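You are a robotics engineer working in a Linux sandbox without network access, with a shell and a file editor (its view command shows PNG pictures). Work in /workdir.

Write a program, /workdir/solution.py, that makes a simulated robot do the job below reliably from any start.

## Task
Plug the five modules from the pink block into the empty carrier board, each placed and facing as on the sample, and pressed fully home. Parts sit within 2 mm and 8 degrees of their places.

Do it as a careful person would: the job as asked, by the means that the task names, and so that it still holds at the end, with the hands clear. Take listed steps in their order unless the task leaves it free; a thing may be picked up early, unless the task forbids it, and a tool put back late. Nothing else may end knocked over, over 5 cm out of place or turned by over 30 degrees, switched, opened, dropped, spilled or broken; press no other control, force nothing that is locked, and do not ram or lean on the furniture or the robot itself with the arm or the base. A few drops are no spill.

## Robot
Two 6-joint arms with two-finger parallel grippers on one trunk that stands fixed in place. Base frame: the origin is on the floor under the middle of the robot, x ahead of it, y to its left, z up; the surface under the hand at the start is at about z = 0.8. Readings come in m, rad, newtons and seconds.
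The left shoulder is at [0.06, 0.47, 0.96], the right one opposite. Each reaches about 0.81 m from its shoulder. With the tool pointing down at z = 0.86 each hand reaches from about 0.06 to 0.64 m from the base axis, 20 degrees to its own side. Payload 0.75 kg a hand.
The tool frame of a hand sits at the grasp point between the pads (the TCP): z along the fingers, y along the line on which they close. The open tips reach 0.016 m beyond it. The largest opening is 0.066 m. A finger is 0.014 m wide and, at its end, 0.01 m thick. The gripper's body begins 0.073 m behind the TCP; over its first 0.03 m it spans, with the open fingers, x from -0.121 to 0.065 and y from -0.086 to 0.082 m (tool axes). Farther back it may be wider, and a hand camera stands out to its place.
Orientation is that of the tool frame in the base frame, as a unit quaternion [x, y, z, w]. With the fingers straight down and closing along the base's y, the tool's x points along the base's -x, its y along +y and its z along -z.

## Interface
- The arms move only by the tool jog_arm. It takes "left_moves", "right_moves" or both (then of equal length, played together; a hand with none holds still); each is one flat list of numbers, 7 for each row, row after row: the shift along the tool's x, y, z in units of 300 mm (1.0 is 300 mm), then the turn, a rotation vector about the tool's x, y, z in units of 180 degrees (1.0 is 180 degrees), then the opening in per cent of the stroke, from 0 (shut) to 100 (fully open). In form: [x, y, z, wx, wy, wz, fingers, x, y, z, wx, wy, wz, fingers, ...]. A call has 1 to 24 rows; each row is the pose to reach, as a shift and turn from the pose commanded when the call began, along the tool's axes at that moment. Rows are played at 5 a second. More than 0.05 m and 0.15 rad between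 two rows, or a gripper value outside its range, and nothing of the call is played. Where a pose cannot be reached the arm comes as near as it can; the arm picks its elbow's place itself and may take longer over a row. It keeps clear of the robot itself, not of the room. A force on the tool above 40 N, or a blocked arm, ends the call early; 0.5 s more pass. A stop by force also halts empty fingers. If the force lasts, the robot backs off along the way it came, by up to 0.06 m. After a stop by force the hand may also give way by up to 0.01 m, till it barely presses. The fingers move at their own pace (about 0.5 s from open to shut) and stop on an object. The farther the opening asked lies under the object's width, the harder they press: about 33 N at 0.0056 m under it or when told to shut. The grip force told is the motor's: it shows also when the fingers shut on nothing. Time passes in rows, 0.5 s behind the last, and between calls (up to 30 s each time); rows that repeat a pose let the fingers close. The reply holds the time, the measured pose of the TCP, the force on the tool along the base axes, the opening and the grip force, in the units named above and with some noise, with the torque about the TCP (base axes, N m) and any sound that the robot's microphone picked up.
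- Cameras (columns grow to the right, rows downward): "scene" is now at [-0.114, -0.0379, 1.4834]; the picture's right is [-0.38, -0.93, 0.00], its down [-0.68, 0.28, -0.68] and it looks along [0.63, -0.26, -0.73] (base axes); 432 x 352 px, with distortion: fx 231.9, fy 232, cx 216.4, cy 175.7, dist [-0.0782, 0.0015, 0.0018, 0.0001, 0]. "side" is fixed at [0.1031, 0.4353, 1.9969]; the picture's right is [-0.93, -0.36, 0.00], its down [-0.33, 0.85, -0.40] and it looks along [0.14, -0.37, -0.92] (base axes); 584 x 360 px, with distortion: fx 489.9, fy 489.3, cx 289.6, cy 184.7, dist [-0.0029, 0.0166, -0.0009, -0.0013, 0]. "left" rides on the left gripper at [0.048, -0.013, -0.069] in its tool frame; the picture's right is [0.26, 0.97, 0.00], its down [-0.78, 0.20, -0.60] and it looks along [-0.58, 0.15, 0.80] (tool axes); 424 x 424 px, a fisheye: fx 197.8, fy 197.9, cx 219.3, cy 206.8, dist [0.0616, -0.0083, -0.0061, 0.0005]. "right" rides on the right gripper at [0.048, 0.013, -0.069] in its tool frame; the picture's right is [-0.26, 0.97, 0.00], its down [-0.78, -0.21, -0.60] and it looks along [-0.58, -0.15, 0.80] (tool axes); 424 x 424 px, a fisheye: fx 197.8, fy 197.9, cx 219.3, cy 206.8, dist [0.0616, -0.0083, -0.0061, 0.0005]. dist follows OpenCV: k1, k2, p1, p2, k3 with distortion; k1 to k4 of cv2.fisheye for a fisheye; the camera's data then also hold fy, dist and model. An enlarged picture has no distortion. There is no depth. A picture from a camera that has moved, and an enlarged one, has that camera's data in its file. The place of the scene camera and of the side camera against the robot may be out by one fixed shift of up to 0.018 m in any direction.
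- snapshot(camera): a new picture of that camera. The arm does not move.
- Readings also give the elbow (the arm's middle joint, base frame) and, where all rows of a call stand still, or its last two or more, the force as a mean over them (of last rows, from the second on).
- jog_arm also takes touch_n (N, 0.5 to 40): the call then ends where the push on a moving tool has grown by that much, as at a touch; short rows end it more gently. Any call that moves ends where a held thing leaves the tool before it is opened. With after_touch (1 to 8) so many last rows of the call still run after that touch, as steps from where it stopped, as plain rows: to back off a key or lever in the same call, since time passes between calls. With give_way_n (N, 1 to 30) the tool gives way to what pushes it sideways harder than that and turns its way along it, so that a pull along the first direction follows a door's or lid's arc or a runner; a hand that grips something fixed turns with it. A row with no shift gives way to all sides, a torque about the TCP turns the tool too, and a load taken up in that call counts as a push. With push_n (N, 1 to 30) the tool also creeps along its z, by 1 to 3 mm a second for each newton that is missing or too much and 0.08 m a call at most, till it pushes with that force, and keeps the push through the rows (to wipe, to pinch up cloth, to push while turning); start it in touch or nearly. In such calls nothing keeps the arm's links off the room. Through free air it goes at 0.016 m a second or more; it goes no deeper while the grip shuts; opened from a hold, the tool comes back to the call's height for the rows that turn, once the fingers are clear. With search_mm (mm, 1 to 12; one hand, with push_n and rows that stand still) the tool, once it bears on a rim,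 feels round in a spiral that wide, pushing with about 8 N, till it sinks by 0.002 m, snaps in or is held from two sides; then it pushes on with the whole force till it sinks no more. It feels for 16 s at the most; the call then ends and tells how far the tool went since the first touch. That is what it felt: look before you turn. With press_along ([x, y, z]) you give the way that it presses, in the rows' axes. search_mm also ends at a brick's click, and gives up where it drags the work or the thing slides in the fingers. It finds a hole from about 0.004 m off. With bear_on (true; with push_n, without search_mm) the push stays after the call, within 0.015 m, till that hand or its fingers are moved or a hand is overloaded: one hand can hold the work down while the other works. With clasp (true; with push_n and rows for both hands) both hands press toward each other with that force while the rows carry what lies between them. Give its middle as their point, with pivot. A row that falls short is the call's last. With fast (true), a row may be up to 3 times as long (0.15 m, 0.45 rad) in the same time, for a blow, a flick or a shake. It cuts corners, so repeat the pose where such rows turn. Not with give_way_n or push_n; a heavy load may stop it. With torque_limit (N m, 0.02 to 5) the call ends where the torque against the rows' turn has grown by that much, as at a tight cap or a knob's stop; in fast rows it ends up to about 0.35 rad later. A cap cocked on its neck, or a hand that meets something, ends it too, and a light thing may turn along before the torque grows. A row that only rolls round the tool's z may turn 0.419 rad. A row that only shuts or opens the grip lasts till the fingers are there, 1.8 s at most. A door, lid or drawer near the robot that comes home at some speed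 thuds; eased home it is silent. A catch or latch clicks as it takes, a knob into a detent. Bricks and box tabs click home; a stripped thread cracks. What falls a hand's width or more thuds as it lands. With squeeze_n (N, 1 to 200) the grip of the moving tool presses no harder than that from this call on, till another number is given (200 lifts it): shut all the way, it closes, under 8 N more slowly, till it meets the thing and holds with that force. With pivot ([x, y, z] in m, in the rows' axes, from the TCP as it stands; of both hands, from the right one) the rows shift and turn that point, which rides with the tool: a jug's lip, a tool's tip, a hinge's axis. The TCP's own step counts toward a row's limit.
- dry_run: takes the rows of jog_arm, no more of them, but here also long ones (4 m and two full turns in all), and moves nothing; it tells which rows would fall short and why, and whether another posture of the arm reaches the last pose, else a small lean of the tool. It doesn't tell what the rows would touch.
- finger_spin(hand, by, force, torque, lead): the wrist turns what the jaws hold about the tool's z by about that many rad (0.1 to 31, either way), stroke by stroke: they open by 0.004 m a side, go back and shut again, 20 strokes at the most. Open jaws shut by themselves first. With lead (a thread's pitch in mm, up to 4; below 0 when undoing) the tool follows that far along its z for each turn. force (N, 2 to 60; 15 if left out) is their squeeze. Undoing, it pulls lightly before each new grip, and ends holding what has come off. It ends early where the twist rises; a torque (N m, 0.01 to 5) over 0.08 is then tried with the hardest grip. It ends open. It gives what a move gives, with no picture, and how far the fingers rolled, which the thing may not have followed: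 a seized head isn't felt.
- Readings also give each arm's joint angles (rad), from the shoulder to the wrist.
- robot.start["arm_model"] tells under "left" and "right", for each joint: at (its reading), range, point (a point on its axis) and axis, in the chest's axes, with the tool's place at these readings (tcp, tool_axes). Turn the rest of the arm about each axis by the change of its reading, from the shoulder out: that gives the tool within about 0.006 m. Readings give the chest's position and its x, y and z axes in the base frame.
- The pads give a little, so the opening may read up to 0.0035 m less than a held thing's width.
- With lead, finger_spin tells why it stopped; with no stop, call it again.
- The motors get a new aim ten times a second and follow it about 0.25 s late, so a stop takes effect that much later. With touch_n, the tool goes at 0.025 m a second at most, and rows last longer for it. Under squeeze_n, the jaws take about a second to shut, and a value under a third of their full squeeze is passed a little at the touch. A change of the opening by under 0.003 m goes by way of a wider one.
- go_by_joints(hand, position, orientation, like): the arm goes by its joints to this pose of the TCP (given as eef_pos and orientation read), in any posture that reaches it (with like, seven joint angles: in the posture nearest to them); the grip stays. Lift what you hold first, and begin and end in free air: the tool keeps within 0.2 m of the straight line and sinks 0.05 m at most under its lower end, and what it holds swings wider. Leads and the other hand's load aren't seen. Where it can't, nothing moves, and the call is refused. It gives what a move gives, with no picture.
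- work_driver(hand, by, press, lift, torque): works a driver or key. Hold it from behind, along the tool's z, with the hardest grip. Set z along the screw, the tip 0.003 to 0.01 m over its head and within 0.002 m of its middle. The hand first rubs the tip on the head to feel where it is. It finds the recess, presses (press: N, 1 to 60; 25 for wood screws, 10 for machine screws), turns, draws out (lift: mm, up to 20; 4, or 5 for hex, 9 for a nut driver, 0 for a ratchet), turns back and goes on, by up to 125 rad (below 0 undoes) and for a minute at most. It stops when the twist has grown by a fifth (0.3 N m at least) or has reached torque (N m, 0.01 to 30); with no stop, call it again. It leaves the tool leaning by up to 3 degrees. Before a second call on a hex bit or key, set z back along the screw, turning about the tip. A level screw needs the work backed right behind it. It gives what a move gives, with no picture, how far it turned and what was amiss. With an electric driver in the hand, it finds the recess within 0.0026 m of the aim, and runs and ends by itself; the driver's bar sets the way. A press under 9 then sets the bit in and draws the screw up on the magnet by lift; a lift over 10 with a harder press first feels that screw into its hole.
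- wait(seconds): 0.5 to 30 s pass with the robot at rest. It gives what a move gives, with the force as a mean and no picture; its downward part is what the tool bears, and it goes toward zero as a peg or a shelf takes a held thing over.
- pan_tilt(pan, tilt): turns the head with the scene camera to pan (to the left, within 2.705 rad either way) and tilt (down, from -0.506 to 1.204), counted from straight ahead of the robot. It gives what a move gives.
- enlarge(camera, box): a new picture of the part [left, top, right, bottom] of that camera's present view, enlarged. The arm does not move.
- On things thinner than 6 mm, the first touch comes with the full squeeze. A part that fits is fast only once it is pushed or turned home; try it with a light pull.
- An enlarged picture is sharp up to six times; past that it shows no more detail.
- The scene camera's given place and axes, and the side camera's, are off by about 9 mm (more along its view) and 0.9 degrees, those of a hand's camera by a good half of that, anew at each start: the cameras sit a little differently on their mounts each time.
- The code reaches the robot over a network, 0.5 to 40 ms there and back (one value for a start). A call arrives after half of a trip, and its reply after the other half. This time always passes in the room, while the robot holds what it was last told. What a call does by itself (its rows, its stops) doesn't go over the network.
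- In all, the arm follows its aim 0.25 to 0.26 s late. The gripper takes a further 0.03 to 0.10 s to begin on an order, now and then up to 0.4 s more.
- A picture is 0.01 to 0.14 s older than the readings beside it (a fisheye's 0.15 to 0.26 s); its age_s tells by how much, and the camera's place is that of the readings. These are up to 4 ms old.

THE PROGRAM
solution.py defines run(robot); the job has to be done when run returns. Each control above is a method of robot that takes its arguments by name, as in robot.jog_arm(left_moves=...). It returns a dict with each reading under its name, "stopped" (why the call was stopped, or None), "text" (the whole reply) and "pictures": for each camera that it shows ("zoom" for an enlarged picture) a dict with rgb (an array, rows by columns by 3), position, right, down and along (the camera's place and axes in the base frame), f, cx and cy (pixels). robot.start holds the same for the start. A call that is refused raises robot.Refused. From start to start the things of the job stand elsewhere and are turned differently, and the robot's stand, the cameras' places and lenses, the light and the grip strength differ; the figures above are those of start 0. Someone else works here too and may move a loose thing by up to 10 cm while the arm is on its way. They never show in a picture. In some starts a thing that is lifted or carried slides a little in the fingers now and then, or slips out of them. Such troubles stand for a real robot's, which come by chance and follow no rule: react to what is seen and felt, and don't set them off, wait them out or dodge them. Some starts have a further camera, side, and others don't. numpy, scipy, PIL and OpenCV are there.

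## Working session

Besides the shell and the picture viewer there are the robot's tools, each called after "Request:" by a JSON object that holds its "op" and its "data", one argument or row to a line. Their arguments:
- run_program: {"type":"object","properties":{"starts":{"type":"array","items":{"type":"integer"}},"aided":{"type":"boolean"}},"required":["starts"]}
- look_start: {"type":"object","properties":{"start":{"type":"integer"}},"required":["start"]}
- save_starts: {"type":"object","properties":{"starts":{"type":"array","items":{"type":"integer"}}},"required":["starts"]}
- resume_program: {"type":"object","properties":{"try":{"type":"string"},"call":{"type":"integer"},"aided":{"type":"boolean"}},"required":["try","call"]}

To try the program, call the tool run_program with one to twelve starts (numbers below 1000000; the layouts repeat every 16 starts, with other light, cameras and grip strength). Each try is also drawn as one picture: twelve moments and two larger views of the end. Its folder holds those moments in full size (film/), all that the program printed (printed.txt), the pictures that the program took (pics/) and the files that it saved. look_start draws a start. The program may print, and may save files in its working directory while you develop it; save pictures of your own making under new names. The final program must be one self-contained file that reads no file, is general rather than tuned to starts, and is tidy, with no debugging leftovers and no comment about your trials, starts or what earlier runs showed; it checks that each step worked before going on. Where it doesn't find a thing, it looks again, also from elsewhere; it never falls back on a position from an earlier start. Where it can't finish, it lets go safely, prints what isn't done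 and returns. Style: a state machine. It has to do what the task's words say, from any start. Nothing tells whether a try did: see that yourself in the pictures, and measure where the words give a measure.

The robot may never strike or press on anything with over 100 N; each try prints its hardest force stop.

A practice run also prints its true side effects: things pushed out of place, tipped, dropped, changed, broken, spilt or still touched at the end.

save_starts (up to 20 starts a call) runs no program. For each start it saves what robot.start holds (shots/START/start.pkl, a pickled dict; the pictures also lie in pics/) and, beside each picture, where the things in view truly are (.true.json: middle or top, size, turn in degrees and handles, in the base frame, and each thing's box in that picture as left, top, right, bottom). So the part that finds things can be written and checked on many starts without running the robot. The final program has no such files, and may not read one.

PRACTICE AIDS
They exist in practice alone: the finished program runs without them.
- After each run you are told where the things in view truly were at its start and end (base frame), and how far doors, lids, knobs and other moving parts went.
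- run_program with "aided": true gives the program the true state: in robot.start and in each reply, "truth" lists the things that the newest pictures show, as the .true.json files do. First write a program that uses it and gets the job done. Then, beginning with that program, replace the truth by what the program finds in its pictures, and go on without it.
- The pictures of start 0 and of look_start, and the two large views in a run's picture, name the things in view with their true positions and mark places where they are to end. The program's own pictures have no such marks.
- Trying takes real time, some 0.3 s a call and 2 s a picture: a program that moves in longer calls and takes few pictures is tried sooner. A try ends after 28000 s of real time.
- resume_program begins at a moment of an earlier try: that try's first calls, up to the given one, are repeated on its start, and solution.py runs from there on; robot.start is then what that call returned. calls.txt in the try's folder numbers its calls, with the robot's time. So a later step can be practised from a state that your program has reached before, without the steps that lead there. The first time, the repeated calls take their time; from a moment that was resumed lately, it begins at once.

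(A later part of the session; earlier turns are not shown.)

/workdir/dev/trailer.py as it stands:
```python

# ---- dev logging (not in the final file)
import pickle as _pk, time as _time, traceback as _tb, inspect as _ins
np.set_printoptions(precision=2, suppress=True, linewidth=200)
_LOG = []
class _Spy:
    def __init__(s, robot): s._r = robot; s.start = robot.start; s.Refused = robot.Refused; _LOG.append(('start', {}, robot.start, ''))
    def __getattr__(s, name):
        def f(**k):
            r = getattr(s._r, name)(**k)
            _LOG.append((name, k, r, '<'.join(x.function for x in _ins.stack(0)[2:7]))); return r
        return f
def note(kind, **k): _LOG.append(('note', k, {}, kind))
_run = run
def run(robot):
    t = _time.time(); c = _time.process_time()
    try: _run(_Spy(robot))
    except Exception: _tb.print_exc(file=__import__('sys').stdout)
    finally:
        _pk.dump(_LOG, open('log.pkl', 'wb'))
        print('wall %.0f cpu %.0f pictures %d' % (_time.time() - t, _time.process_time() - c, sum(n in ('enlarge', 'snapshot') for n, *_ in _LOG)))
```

Request:
{"op": "run_program", "data": {
  "starts": [67],
  "aided": true
}}

```text
start 67: the program ran to its end; ended at 7 s after 443 calls; force stops 0; side effects: none; picture: runs/033_start67/film.png
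truly, at the start (base frame, m): purple controller module middle [0.495, -0.103, 0.808], turned 170.0 degrees; green radio module middle [0.501, -0.178, 0.808], turned -15.0 degrees; red thumbstick module middle [0.321, -0.274, 0.819], turned -164.0 degrees; blue screen module middle [0.45, -0.046, 0.807], turned -92.0 degrees; yellow keypad module middle [0.377, -0.342, 0.81], turned -99.0 degrees; white trackball middle [0.452, -0.319, 0.818], turned -56.0 degrees; black parts tray middle [0.452, -0.319, 0.808], turned -56.0 degrees; pink antistatic block middle [0.378, -0.166, 0.804], turned -90.0 degrees; small green lead board middle [0.63, -0.25, 0.804], turned -90.0 degrees; flux brush middle [0.55, -0.1, 0.808], turned -90.0 degrees; solder reel middle [0.697, -0.38, 0.813], turned -90.0 degrees
truly, at the end (base frame, m): purple controller module middle [0.495, -0.103, 0.808], turned 170.0 degrees; green radio module middle [0.501, -0.178, 0.808], turned -15.0 degrees; red thumbstick module middle [0.321, -0.274, 0.819], turned -164.0 degrees; blue screen module middle [0.45, -0.046, 0.807], turned -92.0 degrees; yellow keypad module middle [0.377, -0.342, 0.81], turned -99.0 degrees; pink antistatic block middle [0.378, -0.166, 0.804], turned -90.0 degrees; white trackball middle [0.452, -0.319, 0.818], turned -56.0 degrees; black parts tray middle [0.452, -0.319, 0.808], turned -56.0 degrees; flux brush middle [0.55, -0.1, 0.808], turned -90.0 degrees; small green lead board middle [0.63, -0.25, 0.804], turned -90.0 degrees; sponge middle [0.65, -0.08, 0.816]; solder reel middle [0.697, -0.38, 0.813], turned -90.0 degrees; soldering iron middle [0.78, -0.25, 0.828], turned -90.0 degrees; iron rest middle [0.78, -0.268, 0.82], turned -90.0 degrees
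he robot's body; short by 0.007 m and 0.0 rad; no clear posture reaches the last pose from here)
846.5625 right hand would fall short: row 2 (row 2: the arm would meet the robot's body; short by 0.005 m and 0.0 rad; no clear posture reaches the last pose from here)
down -50 [(120, 848.75, True), (150, 848.75, True), (170, 848.75, True), (190, 848.75, True), (210, 811.5625, True), (230, 765.625, True), (250, 756.875, True), (280, 702.1875, None), (320, 702.1875, None)]
down -200 [(120, 848.75, True), (150, 848.75, True), (170, 848.75, True), (190, 848.75, True), (210, 813.75, True), (230, 765.625, True), (250, 756.875, True), (280, 702.1875, None), (320, 702.1875, None)]
0 3.1 [(240, 746, True, [297.0, 808.0], 119), (280, 744, True, [337.0, 806.0], 159), (320, 702, None, [377.0, 764.0], 199), (360, 702, None, [417.0, 764.0], 239), (400, 702, None, [457.0, 764.0], 279)]
0 1.6 [(240, 763, True, [265.0, 825.0], 154), (280, 702, None, [305.0, 764.0], 194), (320, 702, None, [345.0, 764.0], 234), (360, 702, None, [385.0, 764.0], 274), (400, 702, None, [425.0, 764.0], 314)]
0 0.0 [(240, 757, True, [183.0, 819.0], 172), (280, 702, None, [223.0, 764.0], 212), (320, 702, None, [263.0, 764.0], 252), (360, 702, None, [303.0, 764.0], 292), (400, 702, None, [343.0, 764.0], 332)]
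25 3.1 [(240, 796, True, [100.0, 836.0], 80), (280, 796, True, [140.0, 836.0], 120), (320, 796, True, [180.0, 836.0], 160), (360, 702, None, [220.0, 742.0], 200), (400, 702, None, [260.0, 742.0], 240)]
25 1.6 [(240, 798, True, [131.0, 828.0], 131), (280, 792, True, [171.0, 822.0], 171), (320, 702, None, [211.0, 732.0], 211), (360, 702, None, [251.0, 732.0], 251), (400, 702, None, [291.0, 732.0], 291)]
25 0.0 [(240, 796, True, [162.0, 828.0], 146), (280, 702, None, [202.0, 734.0], 186), (320, 702, None, [242.0, 734.0], 226), (360, 702, None, [282.0, 734.0], 266), (400, 702, None, [322.0, 734.0], 306)]
43 3.1 [(240, 702, None, [95.0, 697.0], 70), (280, 702, None, [135.0, 697.0], 110), (320, 702, None, [175.0, 697.0], 150), (360, 702, None, [215.0, 697.0], 190), (400, 702, None, [255.0, 697.0], 230)]
43 1.6 [(240, 829, True, [127.0, 824.0], 127), (280, 829, True, [167.0, 824.0], 167), (320, 722, True, [207.0, 717.0], 207), (360, 702, None, [247.0, 697.0], 247), (400, 702, None, [287.0, 697.0], 287)]
43 0.0 [(240, 822, True, [156.0, 829.0], 138), (280, 818, True, [196.0, 825.0], 178), (320, 731, True, [236.0, 737.0], 218), (360, 702, None, [276.0, 709.0], 258), (400, 702, None, [316.0, 709.0], 298)]
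```

```bash
cd /workdir && wc -l src/* && cat src/30_arm*
```

```text
   89 src/00_head.py
  149 src/10_shapes.py
  331 src/20_vision.py
  319 src/30_arm.py
  229 src/40_plan.py
  545 src/50_job.py
 1662 total

# ---------------------------------------------------------------- the robot

DOWN = np.diag([-1.0, 1.0, -1.0])
FLANGE = np.array([[0.0, 0.0, 1.0], [0.0, 1.0, 0.0], [-1.0, 0.0, 0.0]])
FULL_GAP = 66.1
LIGHT, FIRM = 8, 200    # limits of the squeeze in N; a board that slips from a firm grip can spring away
GRIPPER_BODY = np.array([(x, side * y, z) for side in (-1, 0, 1) for x, y, z in [
    (-110, 25, -95), (-121, 25, -119), (-70, 25, -80), (68, 25, -77), (57, 25, -62),
    (-25, 86, -73), (25, 86, -73)]], float)
JOINT_LOW = np.array([-2.9, -2.6, 0.42, -1.7, 0.35, -2.9])
JOINT_HIGH = np.array([2.9, -0.1, 2.6, 1.7, 2.1, 2.9])
JOINT_EASE = np.array([0.1, 0.1, 0.4, 0.2, 0.15, 0.1])      # the distance from a limit at which a joint works well
USUAL_LEADS = np.array([[-0.003, -0.035, -0.014, 0, 0, 0],  # how far a joint's aim lies from it as it turns back
                        [0.003, -0.004, 0.001, 0, 0, 0]])   # and as it turns forward
FEEDBACK = np.array([0.7, 0.7, 0.5, 0.4, 0.3, 0.5])         # the share of each joint's lag made up for in a step


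class Setback(Exception):
    """A step did not work out; the message says what was seen or felt."""


def pointing(yaw, lean=(0, 0)):
    """A tool pointing down, turned by the yaw, its wrist leaning by the given angles toward x and y."""
    return turn(np.cross(Z, (*lean, 0))) @ turn(Z * yaw) @ DOWN


class Body:
    """The robot's calls, its newest readings and the sounds it has heard."""

    def __init__(self, robot):
        self.robot, self.readings, self.sounds = robot, robot.start, []

    def call(self, name, **arguments):
        try:
            reply = getattr(self.robot, name)(**arguments)
        except self.robot.Refused as refusal:
            raise Setback(f'{name} was refused: {refusal}') from refusal
        if 'left_eef_pos' in reply:
            self.readings = reply
        if reply.get('heard'):
            self.sounds.append(str(reply['heard']))
        return reply

    def enlarge(self, camera, lens, place, radius):
        """An enlarged picture of a ball round the place; lens is the camera's whole view, at its present pose."""
        along = unit(place - lens.eye)
        right = unit(np.cross(along, lens.pose[:3, 1]))
        a = np.linspace(0, 2 * math.pi, 16)[:, None]
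        pixels = lens.project(place + radius * (np.cos(a) * right + np.sin(a) * np.cross(along, right)))
        low = np.clip(pixels.min(0), 0, lens.size - 40)
        high = np.clip(pixels.max(0) + 1, low + 30, lens.size)
        return View(self.call('enlarge', camera=camera, box=[int(v) for v in (*low, *high)])['pictures']['zoom'])


class Head:
    """The scene camera."""

    def __init__(self, body):
        self.body = body
        self.lens = View(body.readings['pictures']['scene'])

    def face(self, place):
        way = place - self.lens.eye
        self.body.call('pan_tilt', pan=math.atan2(way[1], way[0]), tilt=min(1.2, math.atan2(-way[2], norm(way[:2]))))
        self.body.call('wait', seconds=0.5)
        self.lens = View(self.body.call('snapshot', camera='scene')['pictures']['scene'])

    def look(self, place, radius):
        return self.body.enlarge('scene', self.lens, place, radius)


class Arm:
    """One arm with its gripper and camera.

    The motors' readings differ from where the fingers truly are.  Poses named 'read' or 'aim' are
    in the readings' terms; all others are true poses, by way of the calibration in self.errors.
    """

    def __init__(self, body, hand):
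        self.body, self.hand = body, hand
        start = body.readings
        model = start['arm_model'][hand]
        chest = frame(np.transpose(start['chest axes']), 1000 * np.array(start['chest position']))
        joints = apply(chest, 1000 * np.array([*model['point'], model['tcp']]))
        self.shoulder = joints[1]
        self.side = np.sign(self.shoulder[1])
        self.upper, self.fore, self.wrist = norm(np.diff(joints[[1, 3, 5, 7]], axis=0))
        self.errors = np.zeros(15)      # joint offsets, the tool's shift and turn, the arm's shift
        self.sightings = []
        self.aim = self.read()
        self.wanted = None              # the joint angles that the last steering step was to reach
        self.astray = True              # whether the robot's own aim is unknown, as at first and after a stop
        self.leads = USUAL_LEADS.copy()
        self.friction = 0.0             # the push that is read while the tool sinks freely
        self.opening = self.gap
        self.lens = View(start['pictures'][hand])
        self.given_mount = inv(self.aim) @ self.lens.pose
        self.mount = self.given_mount

    # -- kinematics

    def chain(self, a):
        upper = turn(Z * a[0]) @ turn(Y * a[1])
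        fore = upper @ turn(Y * a[2])
        hand = fore @ turn(X * a[3]) @ turn(Y * a[4]) @ turn(X * a[5])
        reach = self.upper * upper[:, 0] + self.fore * fore[:, 0] + self.wrist * hand[:, 0]
        return frame(hand @ FLANGE, self.shoulder + reach)

    def angles(self, T):
        """The joint angles for a pose, or for each of a stack of poses."""
        x, y, z = np.moveaxis(T[..., :3, 3] - self.wrist * T[..., :3, 2] - self.shoulder, -1, 0)
        cosine = (x * x + y * y + z * z - self.upper**2 - self.fore**2) / (2 * self.upper * self.fore)
        bend = np.arccos(np.clip(cosine, -1, math.cos(0.3)))
        waist = np.arctan2(y, x)
        rise = np.arctan2(z, np.hypot(x, y))
        shoulder = -rise - np.arctan2(self.fore * np.sin(bend), self.upper + self.fore * np.cos(bend))
        slope = shoulder + bend
        along = np.stack([np.cos(waist) * np.cos(slope), np.sin(waist) * np.cos(slope), -np.sin(slope)], -1)
        across = np.stack([-np.sin(waist), np.cos(waist), 0 * waist], -1)
        R = np.stack([along, across, np.cross(along, across)], -2) @ T[..., :3, :3] @ FLANGE.T
        return np.stack([waist, shoulder, bend, np.arctan2(R[..., 1, 0], -R[..., 2, 0]),
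                         np.arccos(np.clip(R[..., 0, 0], -1, 1)), np.arctan2(R[..., 0, 1], R[..., 0, 2])], -1)

    def true(self, read, errors=None):
        e = self.errors if errors is None else errors
        return shift(e[12:]) @ self.chain(self.angles(read) + e[:6]) @ frame(turn(e[9:12]), e[6:9])

    def joints_for(self, T):
        e = self.errors
        return self.angles(shift(-e[12:]) @ T @ inv(frame(turn(e[9:12]), e[6:9]))) - e[:6]

    def ease(self, T):
        """How well the arm reaches the pose: below 0 not at all, from 1 on with ease."""
        a = self.joints_for(T)
        return (np.minimum(a - JOINT_LOW, JOINT_HIGH - a) / JOINT_EASE).min(-1)

    def learn(self, view, seen, known):
        """Refine the calibration from a landmark that lies at the known pose and was seen at another."""
        self.sightings.append((self.angles(view.read), known @ inv(seen) @ view.tool))
        usual = np.repeat((0.02, 0.06, 1, 0.006, 20), 3)
        scatter = np.repeat((0.6, 0.003), 3)

        def misfit(x):
            e = x * usual
            before, after = shift(e[12:]), frame(turn(e[9:12]), e[6:9])
            return np.concatenate([x, *(offset(before @ self.chain(a + e[:6]) @ after, tool) / scatter
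                                        for a, tool in self.sightings)])
        self.errors = usual * least_squares(misfit, self.errors / usual, loss='soft_l1', f_scale=2, max_nfev=12).x

    # -- readings

    def reading(self, name):
        return self.body.readings[f'{self.hand}_{name}']

    def read(self):
        R = Rotation.from_quat(self.reading('orientation')).as_matrix()
        return frame(R, 1000 * np.array(self.reading('eef_pos')))

    @property
    def tool(self):
        return self.true(self.read())

    @property
    def gap(self):
        return 1000 * self.reading('finger_gap')

    @property
    def push(self):
        """The upward force on the tool, with the joints' friction in it."""
        return self.reading('force')[2]

    def look(self, place, radius):
        self.lens.pose = self.tool @ self.mount
        view = self.body.enlarge(self.hand, self.lens, place, radius)
        view.read = view.pose @ inv(self.given_mount)
        view.tool = self.true(view.read)
        view.pose = view.tool @ self.mount
        view.screens = [(finger_shape(self.gap, 75), view.tool)]
        return view

    def viewpoints(self, place, distances):
        """Poses in reach from which the camera sees the place between the open fingers, nearest first."""
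        outward = unit((place - self.shoulder)[:2])
        eye, poses = self.mount[:3, 3], []
        for distance, through, lean, yaw in itertools.product(distances, (28, -10), (0, 15, 30), range(0, 360, 30)):
            R = pointing(yaw * DEG, -outward * lean * DEG)
            sight = unit((through, 0, TIP) - eye)
            if (R @ sight)[2] < -0.6:
                poses.append(frame(R, place - R @ (eye + distance * sight)))
        return [T for T in poses if T[2, 3] > TABLE + 90 and apply(T, GRIPPER_BODY)[:, 2].min() > TABLE + 110
                and T[0, 3] > 200 and self.ease(shift(Z * 30) @ T) > 0.6]

    # -- motion

    def play(self, aims, opening=None, **options):
        """Play rows of aims; a stop on the way raises a Setback."""
        self.opening = min(self.opening if opening is None else opening, FULL_GAP)
        for first in range(0, len(aims), 24):
            rows, origin = [], inv(self.aim)
            for aim in aims[first:first + 24]:
                step = origin @ aim
                rows += [*step[:3, 3] / 300, *turn_of(step[:3, :3]) / math.pi, 100 * (self.opening / FULL_GAP)]
            reply = self.body.call('jog_arm', **{f'{self.hand}_moves': [float(v) for v in rows]}, **options)
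            self.aim = aim
            if reply['stopped']:
                self.aim, self.wanted, self.astray = self.read(), None, True
                raise Setback(f'the {self.hand} arm stopped: {reply["stopped"]}')

    def path(self, A, B, stride=25):
        """Aims from A to B on a straight line, turning the way that the wrist can follow."""
        yaw = heading(A[:3, :3] @ DOWN)
        change = self.angles(B) - self.angles(A)
        sweep = change[0] - change[5]
        sweep += (heading(B[:3, :3] @ DOWN) - yaw - sweep + math.pi) % (2 * math.pi) - math.pi
        rotation = math.hypot(sweep, angle(A[:3, 2], B[:3, 2]))
        count = max(1, math.ceil(max(norm(B[:3, 3] - A[:3, 3]) / stride, rotation / 0.11)))
        blends = [(A + (B - A) * share, yaw + sweep * share) for share in np.arange(1, count + 1) / count]
        return [frame(swing(Z, -T[:3, 2]) @ turn(Z * turned) @ DOWN, T[:3, 3]) for T, turned in blends]

    def move(self, *poses, opening=None):
        """Go through the poses on straight lines, each big joint's aim leading the way that it turns."""
        track = [self.read()]
        for T in poses:
            track += self.path(track[-1], self.chain(self.joints_for(T)))
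        joints = self.angles(np.array(track))
        turning = np.diff(joints, axis=0)
        joints += np.where(np.vstack([turning[0], turning]) > 0, self.leads[1], self.leads[0])
        aims = self.path(self.aim, self.chain(joints[0]), 47)
        for aim in map(self.chain, joints[1:]):
            step = offset(aims[-1], aim)
            aims += [aim] if norm(step[:3]) < 48 and norm(step[3:]) < 0.145 else self.path(aims[-1], aim)
        self.wanted = None
        self.play(aims + aims[-1:], opening)
        lead = self.angles(self.aim) - self.angles(self.read())
        for joint, turned in enumerate(turning[-1, :3]):
            if abs(turned) > 0.012:
                self.leads[int(turned > 0), joint] += 0.4 * (lead[joint] - self.leads[int(turned > 0), joint])

    def travel(self, T, height, opening=None):
        """Go up, across with the tool at least that high over the table, and down to the pose."""
        here = self.tool
        top = max(TABLE + height, min(here[2, 3], T[2, 3]))
        corners = [shift(Z * (top - P[2, 3])) @ P for P in (here, T) if P[2, 3] < top - 3]
        self.move(*corners, T, opening=opening)

    def park(self):
        T = frame(pointing(0), (330, self.side * 450, TABLE + 240))
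        if norm(offset(self.tool, T)[:3]) > 60:
            self.travel(T, 130)

    def steer(self, T):
        """One short step toward the pose; each joint's aim leads by what friction has lately held back.

        The shoulder is slow to turn back, so the tool rather leans a little about its tip."""
        now, wanted = self.angles(self.read()), self.joints_for(T)
        if wanted[1] < now[1]:
            lean = 0.01 * (now[1] - wanted[1]) / (self.joints_for(self.leaning(T, 0.01))[1] - wanted[1])
            if abs(lean) < 1.2 * DEG:
                wanted = self.joints_for(self.leaning(T, lean))
        last = now if self.wanted is None else self.wanted
        lead = self.angles(self.aim) - last + FEEDBACK * (last - now)
        if wanted[1] > now[1] + 0.002:
            lead[1] = max(lead[1], self.leads[1, 1] - 0.002)
        if wanted[1] < now[1] - 0.003:
            lead[1] = min(lead[1], self.leads[0, 1] + 0.002)
        self.wanted = wanted
        self.play(self.path(self.aim, self.chain(wanted + lead), 12))

    def leaning(self, T, lean):
        """The pose turned about the fingers' tip, away from the shoulder."""
        tip = shift(apply(T, Z * TIP))
        axis = unit(np.cross(Z, T[:3, 3] - self.shoulder))
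        return tip @ frame(turn(axis * lean)) @ inv(tip) @ T

    def height_over(self, T):
        return self.tool[2, 3] - T[2, 3]

    def lower(self, T, step):
        """Steer down the vertical through the pose until there or held up; gives the height that is left."""
        height, stalls = self.height_over(T), 0
        miss = offset(self.tool, T)
        if norm(miss[:2]) > 5 or norm(miss[3:]) > 2 * DEG:
            self.move(shift(Z * (height + 8)) @ T, shift(Z * height) @ T)
            height = self.height_over(T)
        while height > 0.6 and stalls < (2 if self.push > self.friction + 3.5 else 4):
            stride = min(2.0 if stalls else step, height)
            self.steer(shift(Z * (height - stride)) @ T)
            sunk, height = height - self.height_over(T), self.height_over(T)
            stalls = stalls + 1 if sunk < max(0.3, 0.2 * stride) else 0
            if sunk > 2.5 and sunk > 0.8 * stride:
                self.friction += 0.6 * (self.push - self.friction)
        return height

    def centre(self, T, within):
        """Steer until the tool is that near the vertical through the pose, or as near as it comes."""
        for _ in range(6):
            miss = offset(self.tool, T)
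            if norm(miss[:2]) < within and norm(miss[3:]) < 1.6 * DEG:
                return
            self.steer(shift(-Z * miss[2]) @ T)

    def grip(self, opening, **options):
        """Move the fingers, with the aim where friction holds the joints, so the tool neither presses nor sinks."""
        self.wanted = None
        self.play(self.path(self.aim, self.chain(self.angles(self.read()) + 0.8 * self.leads.mean(0))))
        self.play([self.aim] * 3, opening, **options)

    def back_off(self):
        """Rise clear of the table and, where need be, agree with the robot on the aim."""
        rise = TABLE + (110 if self.astray else 70) - self.tool[2, 3]
        if rise > 0:
            self.move(shift(Z * rise) @ self.tool)
        if self.astray:
            aim = self.read()
            self.body.call('go_by_joints', hand=self.hand, position=(aim[:3, 3] / 1000).tolist(),
                           orientation=Rotation.from_matrix(aim[:3, :3]).as_quat().tolist(),
                           like=list(self.reading('joint angles')))
            self.aim, self.astray = aim, False
```

```bash
cd /workdir && cat src/40_plan* && cat build.py
```

```text
# ---------------------------------------------------------------- the bench and the choice of moves

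class Bench:
    """What is known of the things on the table."""

    def __init__(self):
        self.carrier = self.sample = self.block = self.tray = None
        self.facing = {}        # module: its turn on the sample
        self.loose = {}         # module: its pose
        self.mounted = {}       # module: its pose on the carrier

    def seat(self, module):
        return self.carrier @ module.seat(self.facing[module])

    def without_others(self, module):
        """The bench as it will be if this module is left to the last."""
        later = copy.copy(self)
        later.loose = {module: self.loose[module]}
        later.mounted = {m: m.seat(self.facing[m]) for m in MODULES if m is not module}
        return later

    def things(self, but=None):
        """(shape, pose) of all that has been found."""
        things = [(BOARD, self.carrier), (SAMPLE_SPACE, self.sample), (BLOCK, self.block), (TRAY, self.tray)]
        return [thing for thing in things if thing[1] is not None] + self.modules(but)

    def modules(self, but=None):
        poses = {**self.loose, **{module: self.carrier @ pose for module, pose in self.mounted.items()}}
        return [(module.shape, pose) for module, pose in poses.items() if module is not but]


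class Relief:
    """The heights of the given things on a 1 mm grid over the table."""

    CORNER, SIZE = np.array([0, -800]), np.array([1000, 1600])

    def __init__(self, things):
        heights = np.full(self.SIZE, TABLE, np.float32)
        parts = [apply(pose, part[0]) for shape, pose in things for part in shape.parts]
        for corners in sorted(parts, key=lambda corners: corners[:, 2].max()):
            cells = (corners[:, :2] - self.CORNER)[:, ::-1].round().astype(np.int32)
            cv2.fillConvexPoly(heights, cv2.convexHull(cells), corners[:, 2].max())
        self.widened = {0: heights}

    def at(self, points, room=0):
        """The greatest height within that much room of each point."""
        if room not in self.widened:
            disc = cv2.getStructuringElement(cv2.MORPH_ELLIPSE if room < 10 else cv2.MORPH_RECT, (2 * room + 1,) * 2)
            self.widened[room] = cv2.dilate(self.widened[0], disc)
        cells = np.clip((points[..., :2] - self.CORNER).round().astype(int), 0, self.SIZE - 1)
        return self.widened[room][cells[..., 0], cells[..., 1]]

    def clearance(self, points, room):
        return (points[..., 2] - self.at(points, room)).min(-1)


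PAD_WIDTH = 14.0
# Points on one finger: x, y outward from its inner face, z.  The pad is swept in closing; behind it the finger flares.
PAD = [(x * PAD_WIDTH / 2, y, z) for xs, ys, z in [((-1, -0.33, 0.33, 1), (0, 5, 10), TIP), ((-1, 1), (0, 10), TIP - 8)]
       for x in xs for y in ys]
FLARE = [(x, y, z) for width, depth, z in [(10, 11, -4), (14, 16, -17), (18, 21, -30), (20, 28, -50)]
         for x in (-width, width) for y in (3, depth)]
FINGER = np.array(PAD + FLARE, float)
SIGHT = np.array([-0.47, 0, 0.88])      # the way from a hand's camera to what it takes, in the tool frame
GRASP = np.dtype([
    ('pose', float, (4, 4)),    # the tool in the module's frame
    ('width', float),           # of what the pads hold
    ('span', float),            # of the whole module, along the line on which they close
    ('room', float),            # beside what they hold, on the way down
    ('depth', float),           # how far they reach past it
    ('cost', float),
    ('plain', bool),            # central, deep and roomy
    ('exact', bool)])           # closing leaves the module as it lies


def exact_grasps(module):
    """Ways to hold the module by two opposite edges of its board or, from below, by its plug."""
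    grasps = []
    for quarter, pitch in itertools.product(range(4), np.arange(-180, 180, 6) * DEG):
        level, across = pointing(quarter * math.pi / 2), 1 - quarter % 2
        R, span = level @ turn(Y * pitch), module.size[across]
        awkward = quarter % 2 + 4 * max(0, 1 - abs((R @ SIGHT)[2]) / 0.5)
        holds = [(slide * level[:, 0] - Z * PCB / 2, span, depth, shallow + aside)
                 for depth, shallow in ((5.5, 0), (2.5, 1.5))
                 for slide, aside in ((0, 0), (-5, 1.2), (5, 1.2), (-9, 3), (9, 3))]
        if math.cos(pitch) < -0.45:
            clear = COLLAR_END + 1.3 + PAD_WIDTH / 2 * abs(math.sin(pitch)) - 5.5 * math.cos(pitch)
            holds.append((-Z * clear, module.plug_size[across], 5.5, 0))
        for (point, width, depth, cost), (room, tight) in itertools.product(holds, ((5, 0), (3, 1))):
            pose = frame(R, point - (TIP - depth) * R[:, 2])
            grasps.append((pose, width, span, room, depth, cost + tight + awkward, cost + tight == 0, True))
    return np.array(grasps, GRASP)


def rough_grasps(shape, pose):
    """A last resort: ways to close round the whole shape as it lies, only to bring it to a better place."""
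    corners, centroid = apply(pose, shape.corners), apply(pose, shape.centroid)
    grasps = []
    for yaw, lean in itertools.product(np.arange(0, 360, 10) * DEG, np.arange(-48, 49, 12) * DEG):
        R = pointing(yaw) @ turn(Y * lean)
        across = (corners - centroid) @ R[:, 1]
        span = np.ptp(across)
        tip = centroid + R[:, 1] * (across.min() + span / 2) + R[:, 2] * 5.5
        tip[2] = max(tip[2], corners[:, 2].min() + 1.5 + PAD_WIDTH / 2 * abs(math.sin(lean)))
        grasps.append((inv(pose) @ frame(R, tip - TIP * R[:, 2]), span, span, 5, 7, 10 + span / 3, False, False))
    return np.array(grasps, GRASP)


def rest_tilts(shape, steepest):
    """(turn when let go, turn once settled, cost) for tilts at which the shape stays, or surely falls more upright.

    A lopsided module is let go leaning slightly to its heavy side, lest it rock over that way."""
    lean = turn(-X * shape.centroid[1] * 1.5 * DEG)
    tilts = []
    for axis in (X, Y):
        tried = [side * tilt for side in (-1, 1) for tilt in (15, 60, 72, 84, 100)] + [0, 180] * (axis is X)
        for tilt in sorted({*tried, *(shape.settled(axis, tilt) or tilt * (axis is Y) for tilt in tried)}):
            end = shape.settled(axis, tilt)
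            fall = abs(tilt) - abs(end)
            sure = shape.settled(axis, tilt - 5) == end == shape.settled(axis, tilt + 5)
            if sure and abs(tilt) <= steepest and (fall == 0 or 3 < fall < 50):
                cost = 2 * (end != 0) + (4 + fall / 20) * (fall > 0)
                tilts.append((turn(axis * tilt * DEG) @ lean, turn(axis * end * DEG), cost))
    return tilts


@dataclass
class Move:
    """One module to be taken by one arm, either to its seat or to a rest on the pink block."""
    cost: float
    module: Module
    arm: Arm
    grasp: np.void
    rest: np.ndarray = None     # the pose of setting down in the block's frame; None for the seat


class Planner:
    """Chooses for one module the arm, the grasp and, where no grasp reaches both ends, a rest in between."""

    RELAY = 5.0             # the cost of setting a module down and taking it anew

    def __init__(self, bench, arms, module, pose, failures=()):
        self.bench, self.arms, self.module, self.pose, self.failures = bench, arms, module, pose, failures
        self.relief = Relief(bench.things(but=module))
        self.grasps = np.concatenate([exact_grasps(module), rough_grasps(module.shape, pose)])

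    def effort(self, arm, poses, grasps):
        """For each pose of the module and each grasp: how hard it is for the arm to be there."""
        lean = np.arccos(np.clip(-poses[:, 2, :3] @ grasps['pose'][:, :3, 2].T, -1, 1))
        cost = np.full(lean.shape, np.inf)
        index = np.nonzero(lean < 56 * DEG)
        tools = poses[index[0]] @ grasps['pose'][index[1]]
        ease = np.minimum(arm.ease(tools), arm.ease(shift(Z * 35) @ tools))
        index, ease, tools = tuple(i[ease > 0] for i in index), ease[ease > 0], tools[ease > 0]
        grasps = grasps[index[1]]
        finger = np.tile(FINGER, (len(tools), 1, 1))
        finger[..., 1] += grasps['width'][:, None] / 2 + grasps['room'][:, None] * (FINGER[:, 1] > 0)
        fingers, body = (points @ tools[:, :3, :3].transpose(0, 2, 1) + tools[:, None, :3, 3]
                         for points in (np.concatenate([finger, finger * (1, -1, 1)], 1), GRIPPER_BODY))
        touching = -0.5 - self.relief.clearance(fingers, 1)
        cost[index] = ((lean[index] / (20 * DEG))**2 + 5 * np.clip(1 - ease, 0, 1)**2
                       + 1.5 * np.clip(1 - self.relief.clearance(fingers, 3) / 2, 0, 1)
                       + np.where(touching > 0, 15 + 5 * touching, 0)
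                       + 4 * np.clip((TABLE + 40 - body[..., 2].min(-1)) / 25, 0, 1)
                       + 25 * np.clip(1 - self.relief.clearance(body, 25) / 18, 0, 1)
                       + np.where((touching > 5) | (self.relief.clearance(body, 15) < 6), np.inf, 0))
        for hand, failed in self.failures:
            alike = (norm(tools[:, :3, 3] - failed[:3, 3]) < 15) & (tools[:, :3, 0] @ failed[:3, 0] > 0.97)
            cost[index] += 3 * alike * (hand == arm.hand)
        return cost

    @cached_property
    def rests(self):
        """Poses to set the module down in, in the block's frame, and what each costs from there up to the seat."""
        shape, block = self.module.shape, self.bench.block
        tilts = rest_tilts(shape, max(62, angle(self.pose[:3, 2], Z) / DEG + 20))
        spots = [np.array([x, y, 0.0]) for x in (-28, 0, 28) for y in (-24, 28)]
        spots = [spot for spot in spots if self.relief.at(apply(block, spot), 36) < block[2, 3] + 1]
        released, lying, risk = [], [], []
        for spot, yaw, (before, after, cost) in itertools.product(spots, range(0, 360, 20), tilts):
            for poses, tilt in ((released, before), (lying, after)):
                R = turn(Z * yaw * DEG) @ tilt
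                poses.append(frame(R, spot + Z * shape.height(R) - R @ shape.middle))
            risk.append(cost + self.RELAY)
        released, lying = np.reshape(released, (-1, 4, 4)), np.reshape(lying, (-1, 4, 4))
        plain = self.grasps[self.grasps['plain']]
        taking, leaving, seating = (np.hstack([self.effort(arm, poses, plain) for arm in self.arms]) for poses in
                                    (block @ lying, block @ released, self.bench.seat(self.module)[None]))
        taking += np.tile(plain['cost'], len(self.arms))
        onward = seating
        for _ in range(4):
            remaining = risk + (taking + onward).min(1)
            onward = np.minimum(seating, (leaving + remaining[:, None]).min(0, initial=np.inf))
        return released, remaining

    def best(self, arm, grasps, taking, bound=np.inf):
        """The best move with one of these grasps, given the cost of taking with each; rests only under the bound."""
        lever = norm(grasps['pose'][:, :2, 3] + grasps['pose'][:, :2, 2] * (TIP - grasps['depth'][:, None]))
        seating = taking + self.effort(arm, self.bench.seat(self.module)[None], grasps)[0] + (lever / 3.3)**2
        seating[~grasps['exact']] = np.inf
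        move = Move(seating.min(), self.module, arm, grasps[seating.argmin()])
        chosen = np.flatnonzero(taking + self.RELAY + 1 < min(move.cost, bound))
        if len(chosen):
            rests, remaining = self.rests
            chosen = chosen[np.argsort(taking[chosen])[:200]]
            costs = taking[chosen] + self.effort(arm, self.bench.block @ rests, grasps[chosen]) + remaining[:, None]
            if costs.min(initial=np.inf) < move.cost:
                rest, grasp = np.unravel_index(costs.argmin(), costs.shape)
                move = Move(costs.min(), self.module, arm, grasps[chosen[grasp]], rests[rest])
        return move

    def move(self, arm, bound=np.inf, keep=None):
        """The arm's best move for the module as it lies; keep is a pose of the tool whose turn is preferred."""
        corners = apply(self.pose, self.module.shape.corners)
        afloat = self.relief.clearance(corners[[corners[:, 2].argmin()]], 0)
        pose = shift(-Z * afloat) @ self.pose if abs(afloat) < 5 else self.pose
        taking = self.grasps['cost'] + self.effort(arm, pose[None], self.grasps)[0]
        if keep is not None:
            trace = ((pose @ self.grasps['pose'])[:, :3, :3] * keep[:3, :3]).sum((1, 2))
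            taking += 2 * ((trace - 1) / 2 < math.cos(15 * DEG))
        return self.best(arm, self.grasps, taking, bound)

    def easiest(self):
        """The best move of either arm; direct ones are tried first, as they rule out most of the rests."""
        move = min((self.move(arm, 0) for arm in self.arms), key=lambda move: move.cost)
        for arm in self.arms:
            move = min(move, self.move(arm, move.cost), key=lambda move: move.cost)
        return move
import sys,glob
mode=sys.argv[1]
parts=sorted(glob.glob('/workdir/src/[0-9]*.py'))
text=''.join(open(p).read() for p in parts)
open('/workdir/dev/sol.py','w').write(text)
if mode!='final':
    text+=open('/workdir/dev/hooks.py').read()
    if mode!='dev': text+=open(f'/workdir/dev/inject_{mode}.py').read()
    text+=open('/workdir/dev/trailer.py').read()
open('/workdir/solution.py','w').write(text.rstrip()+'\n')
```

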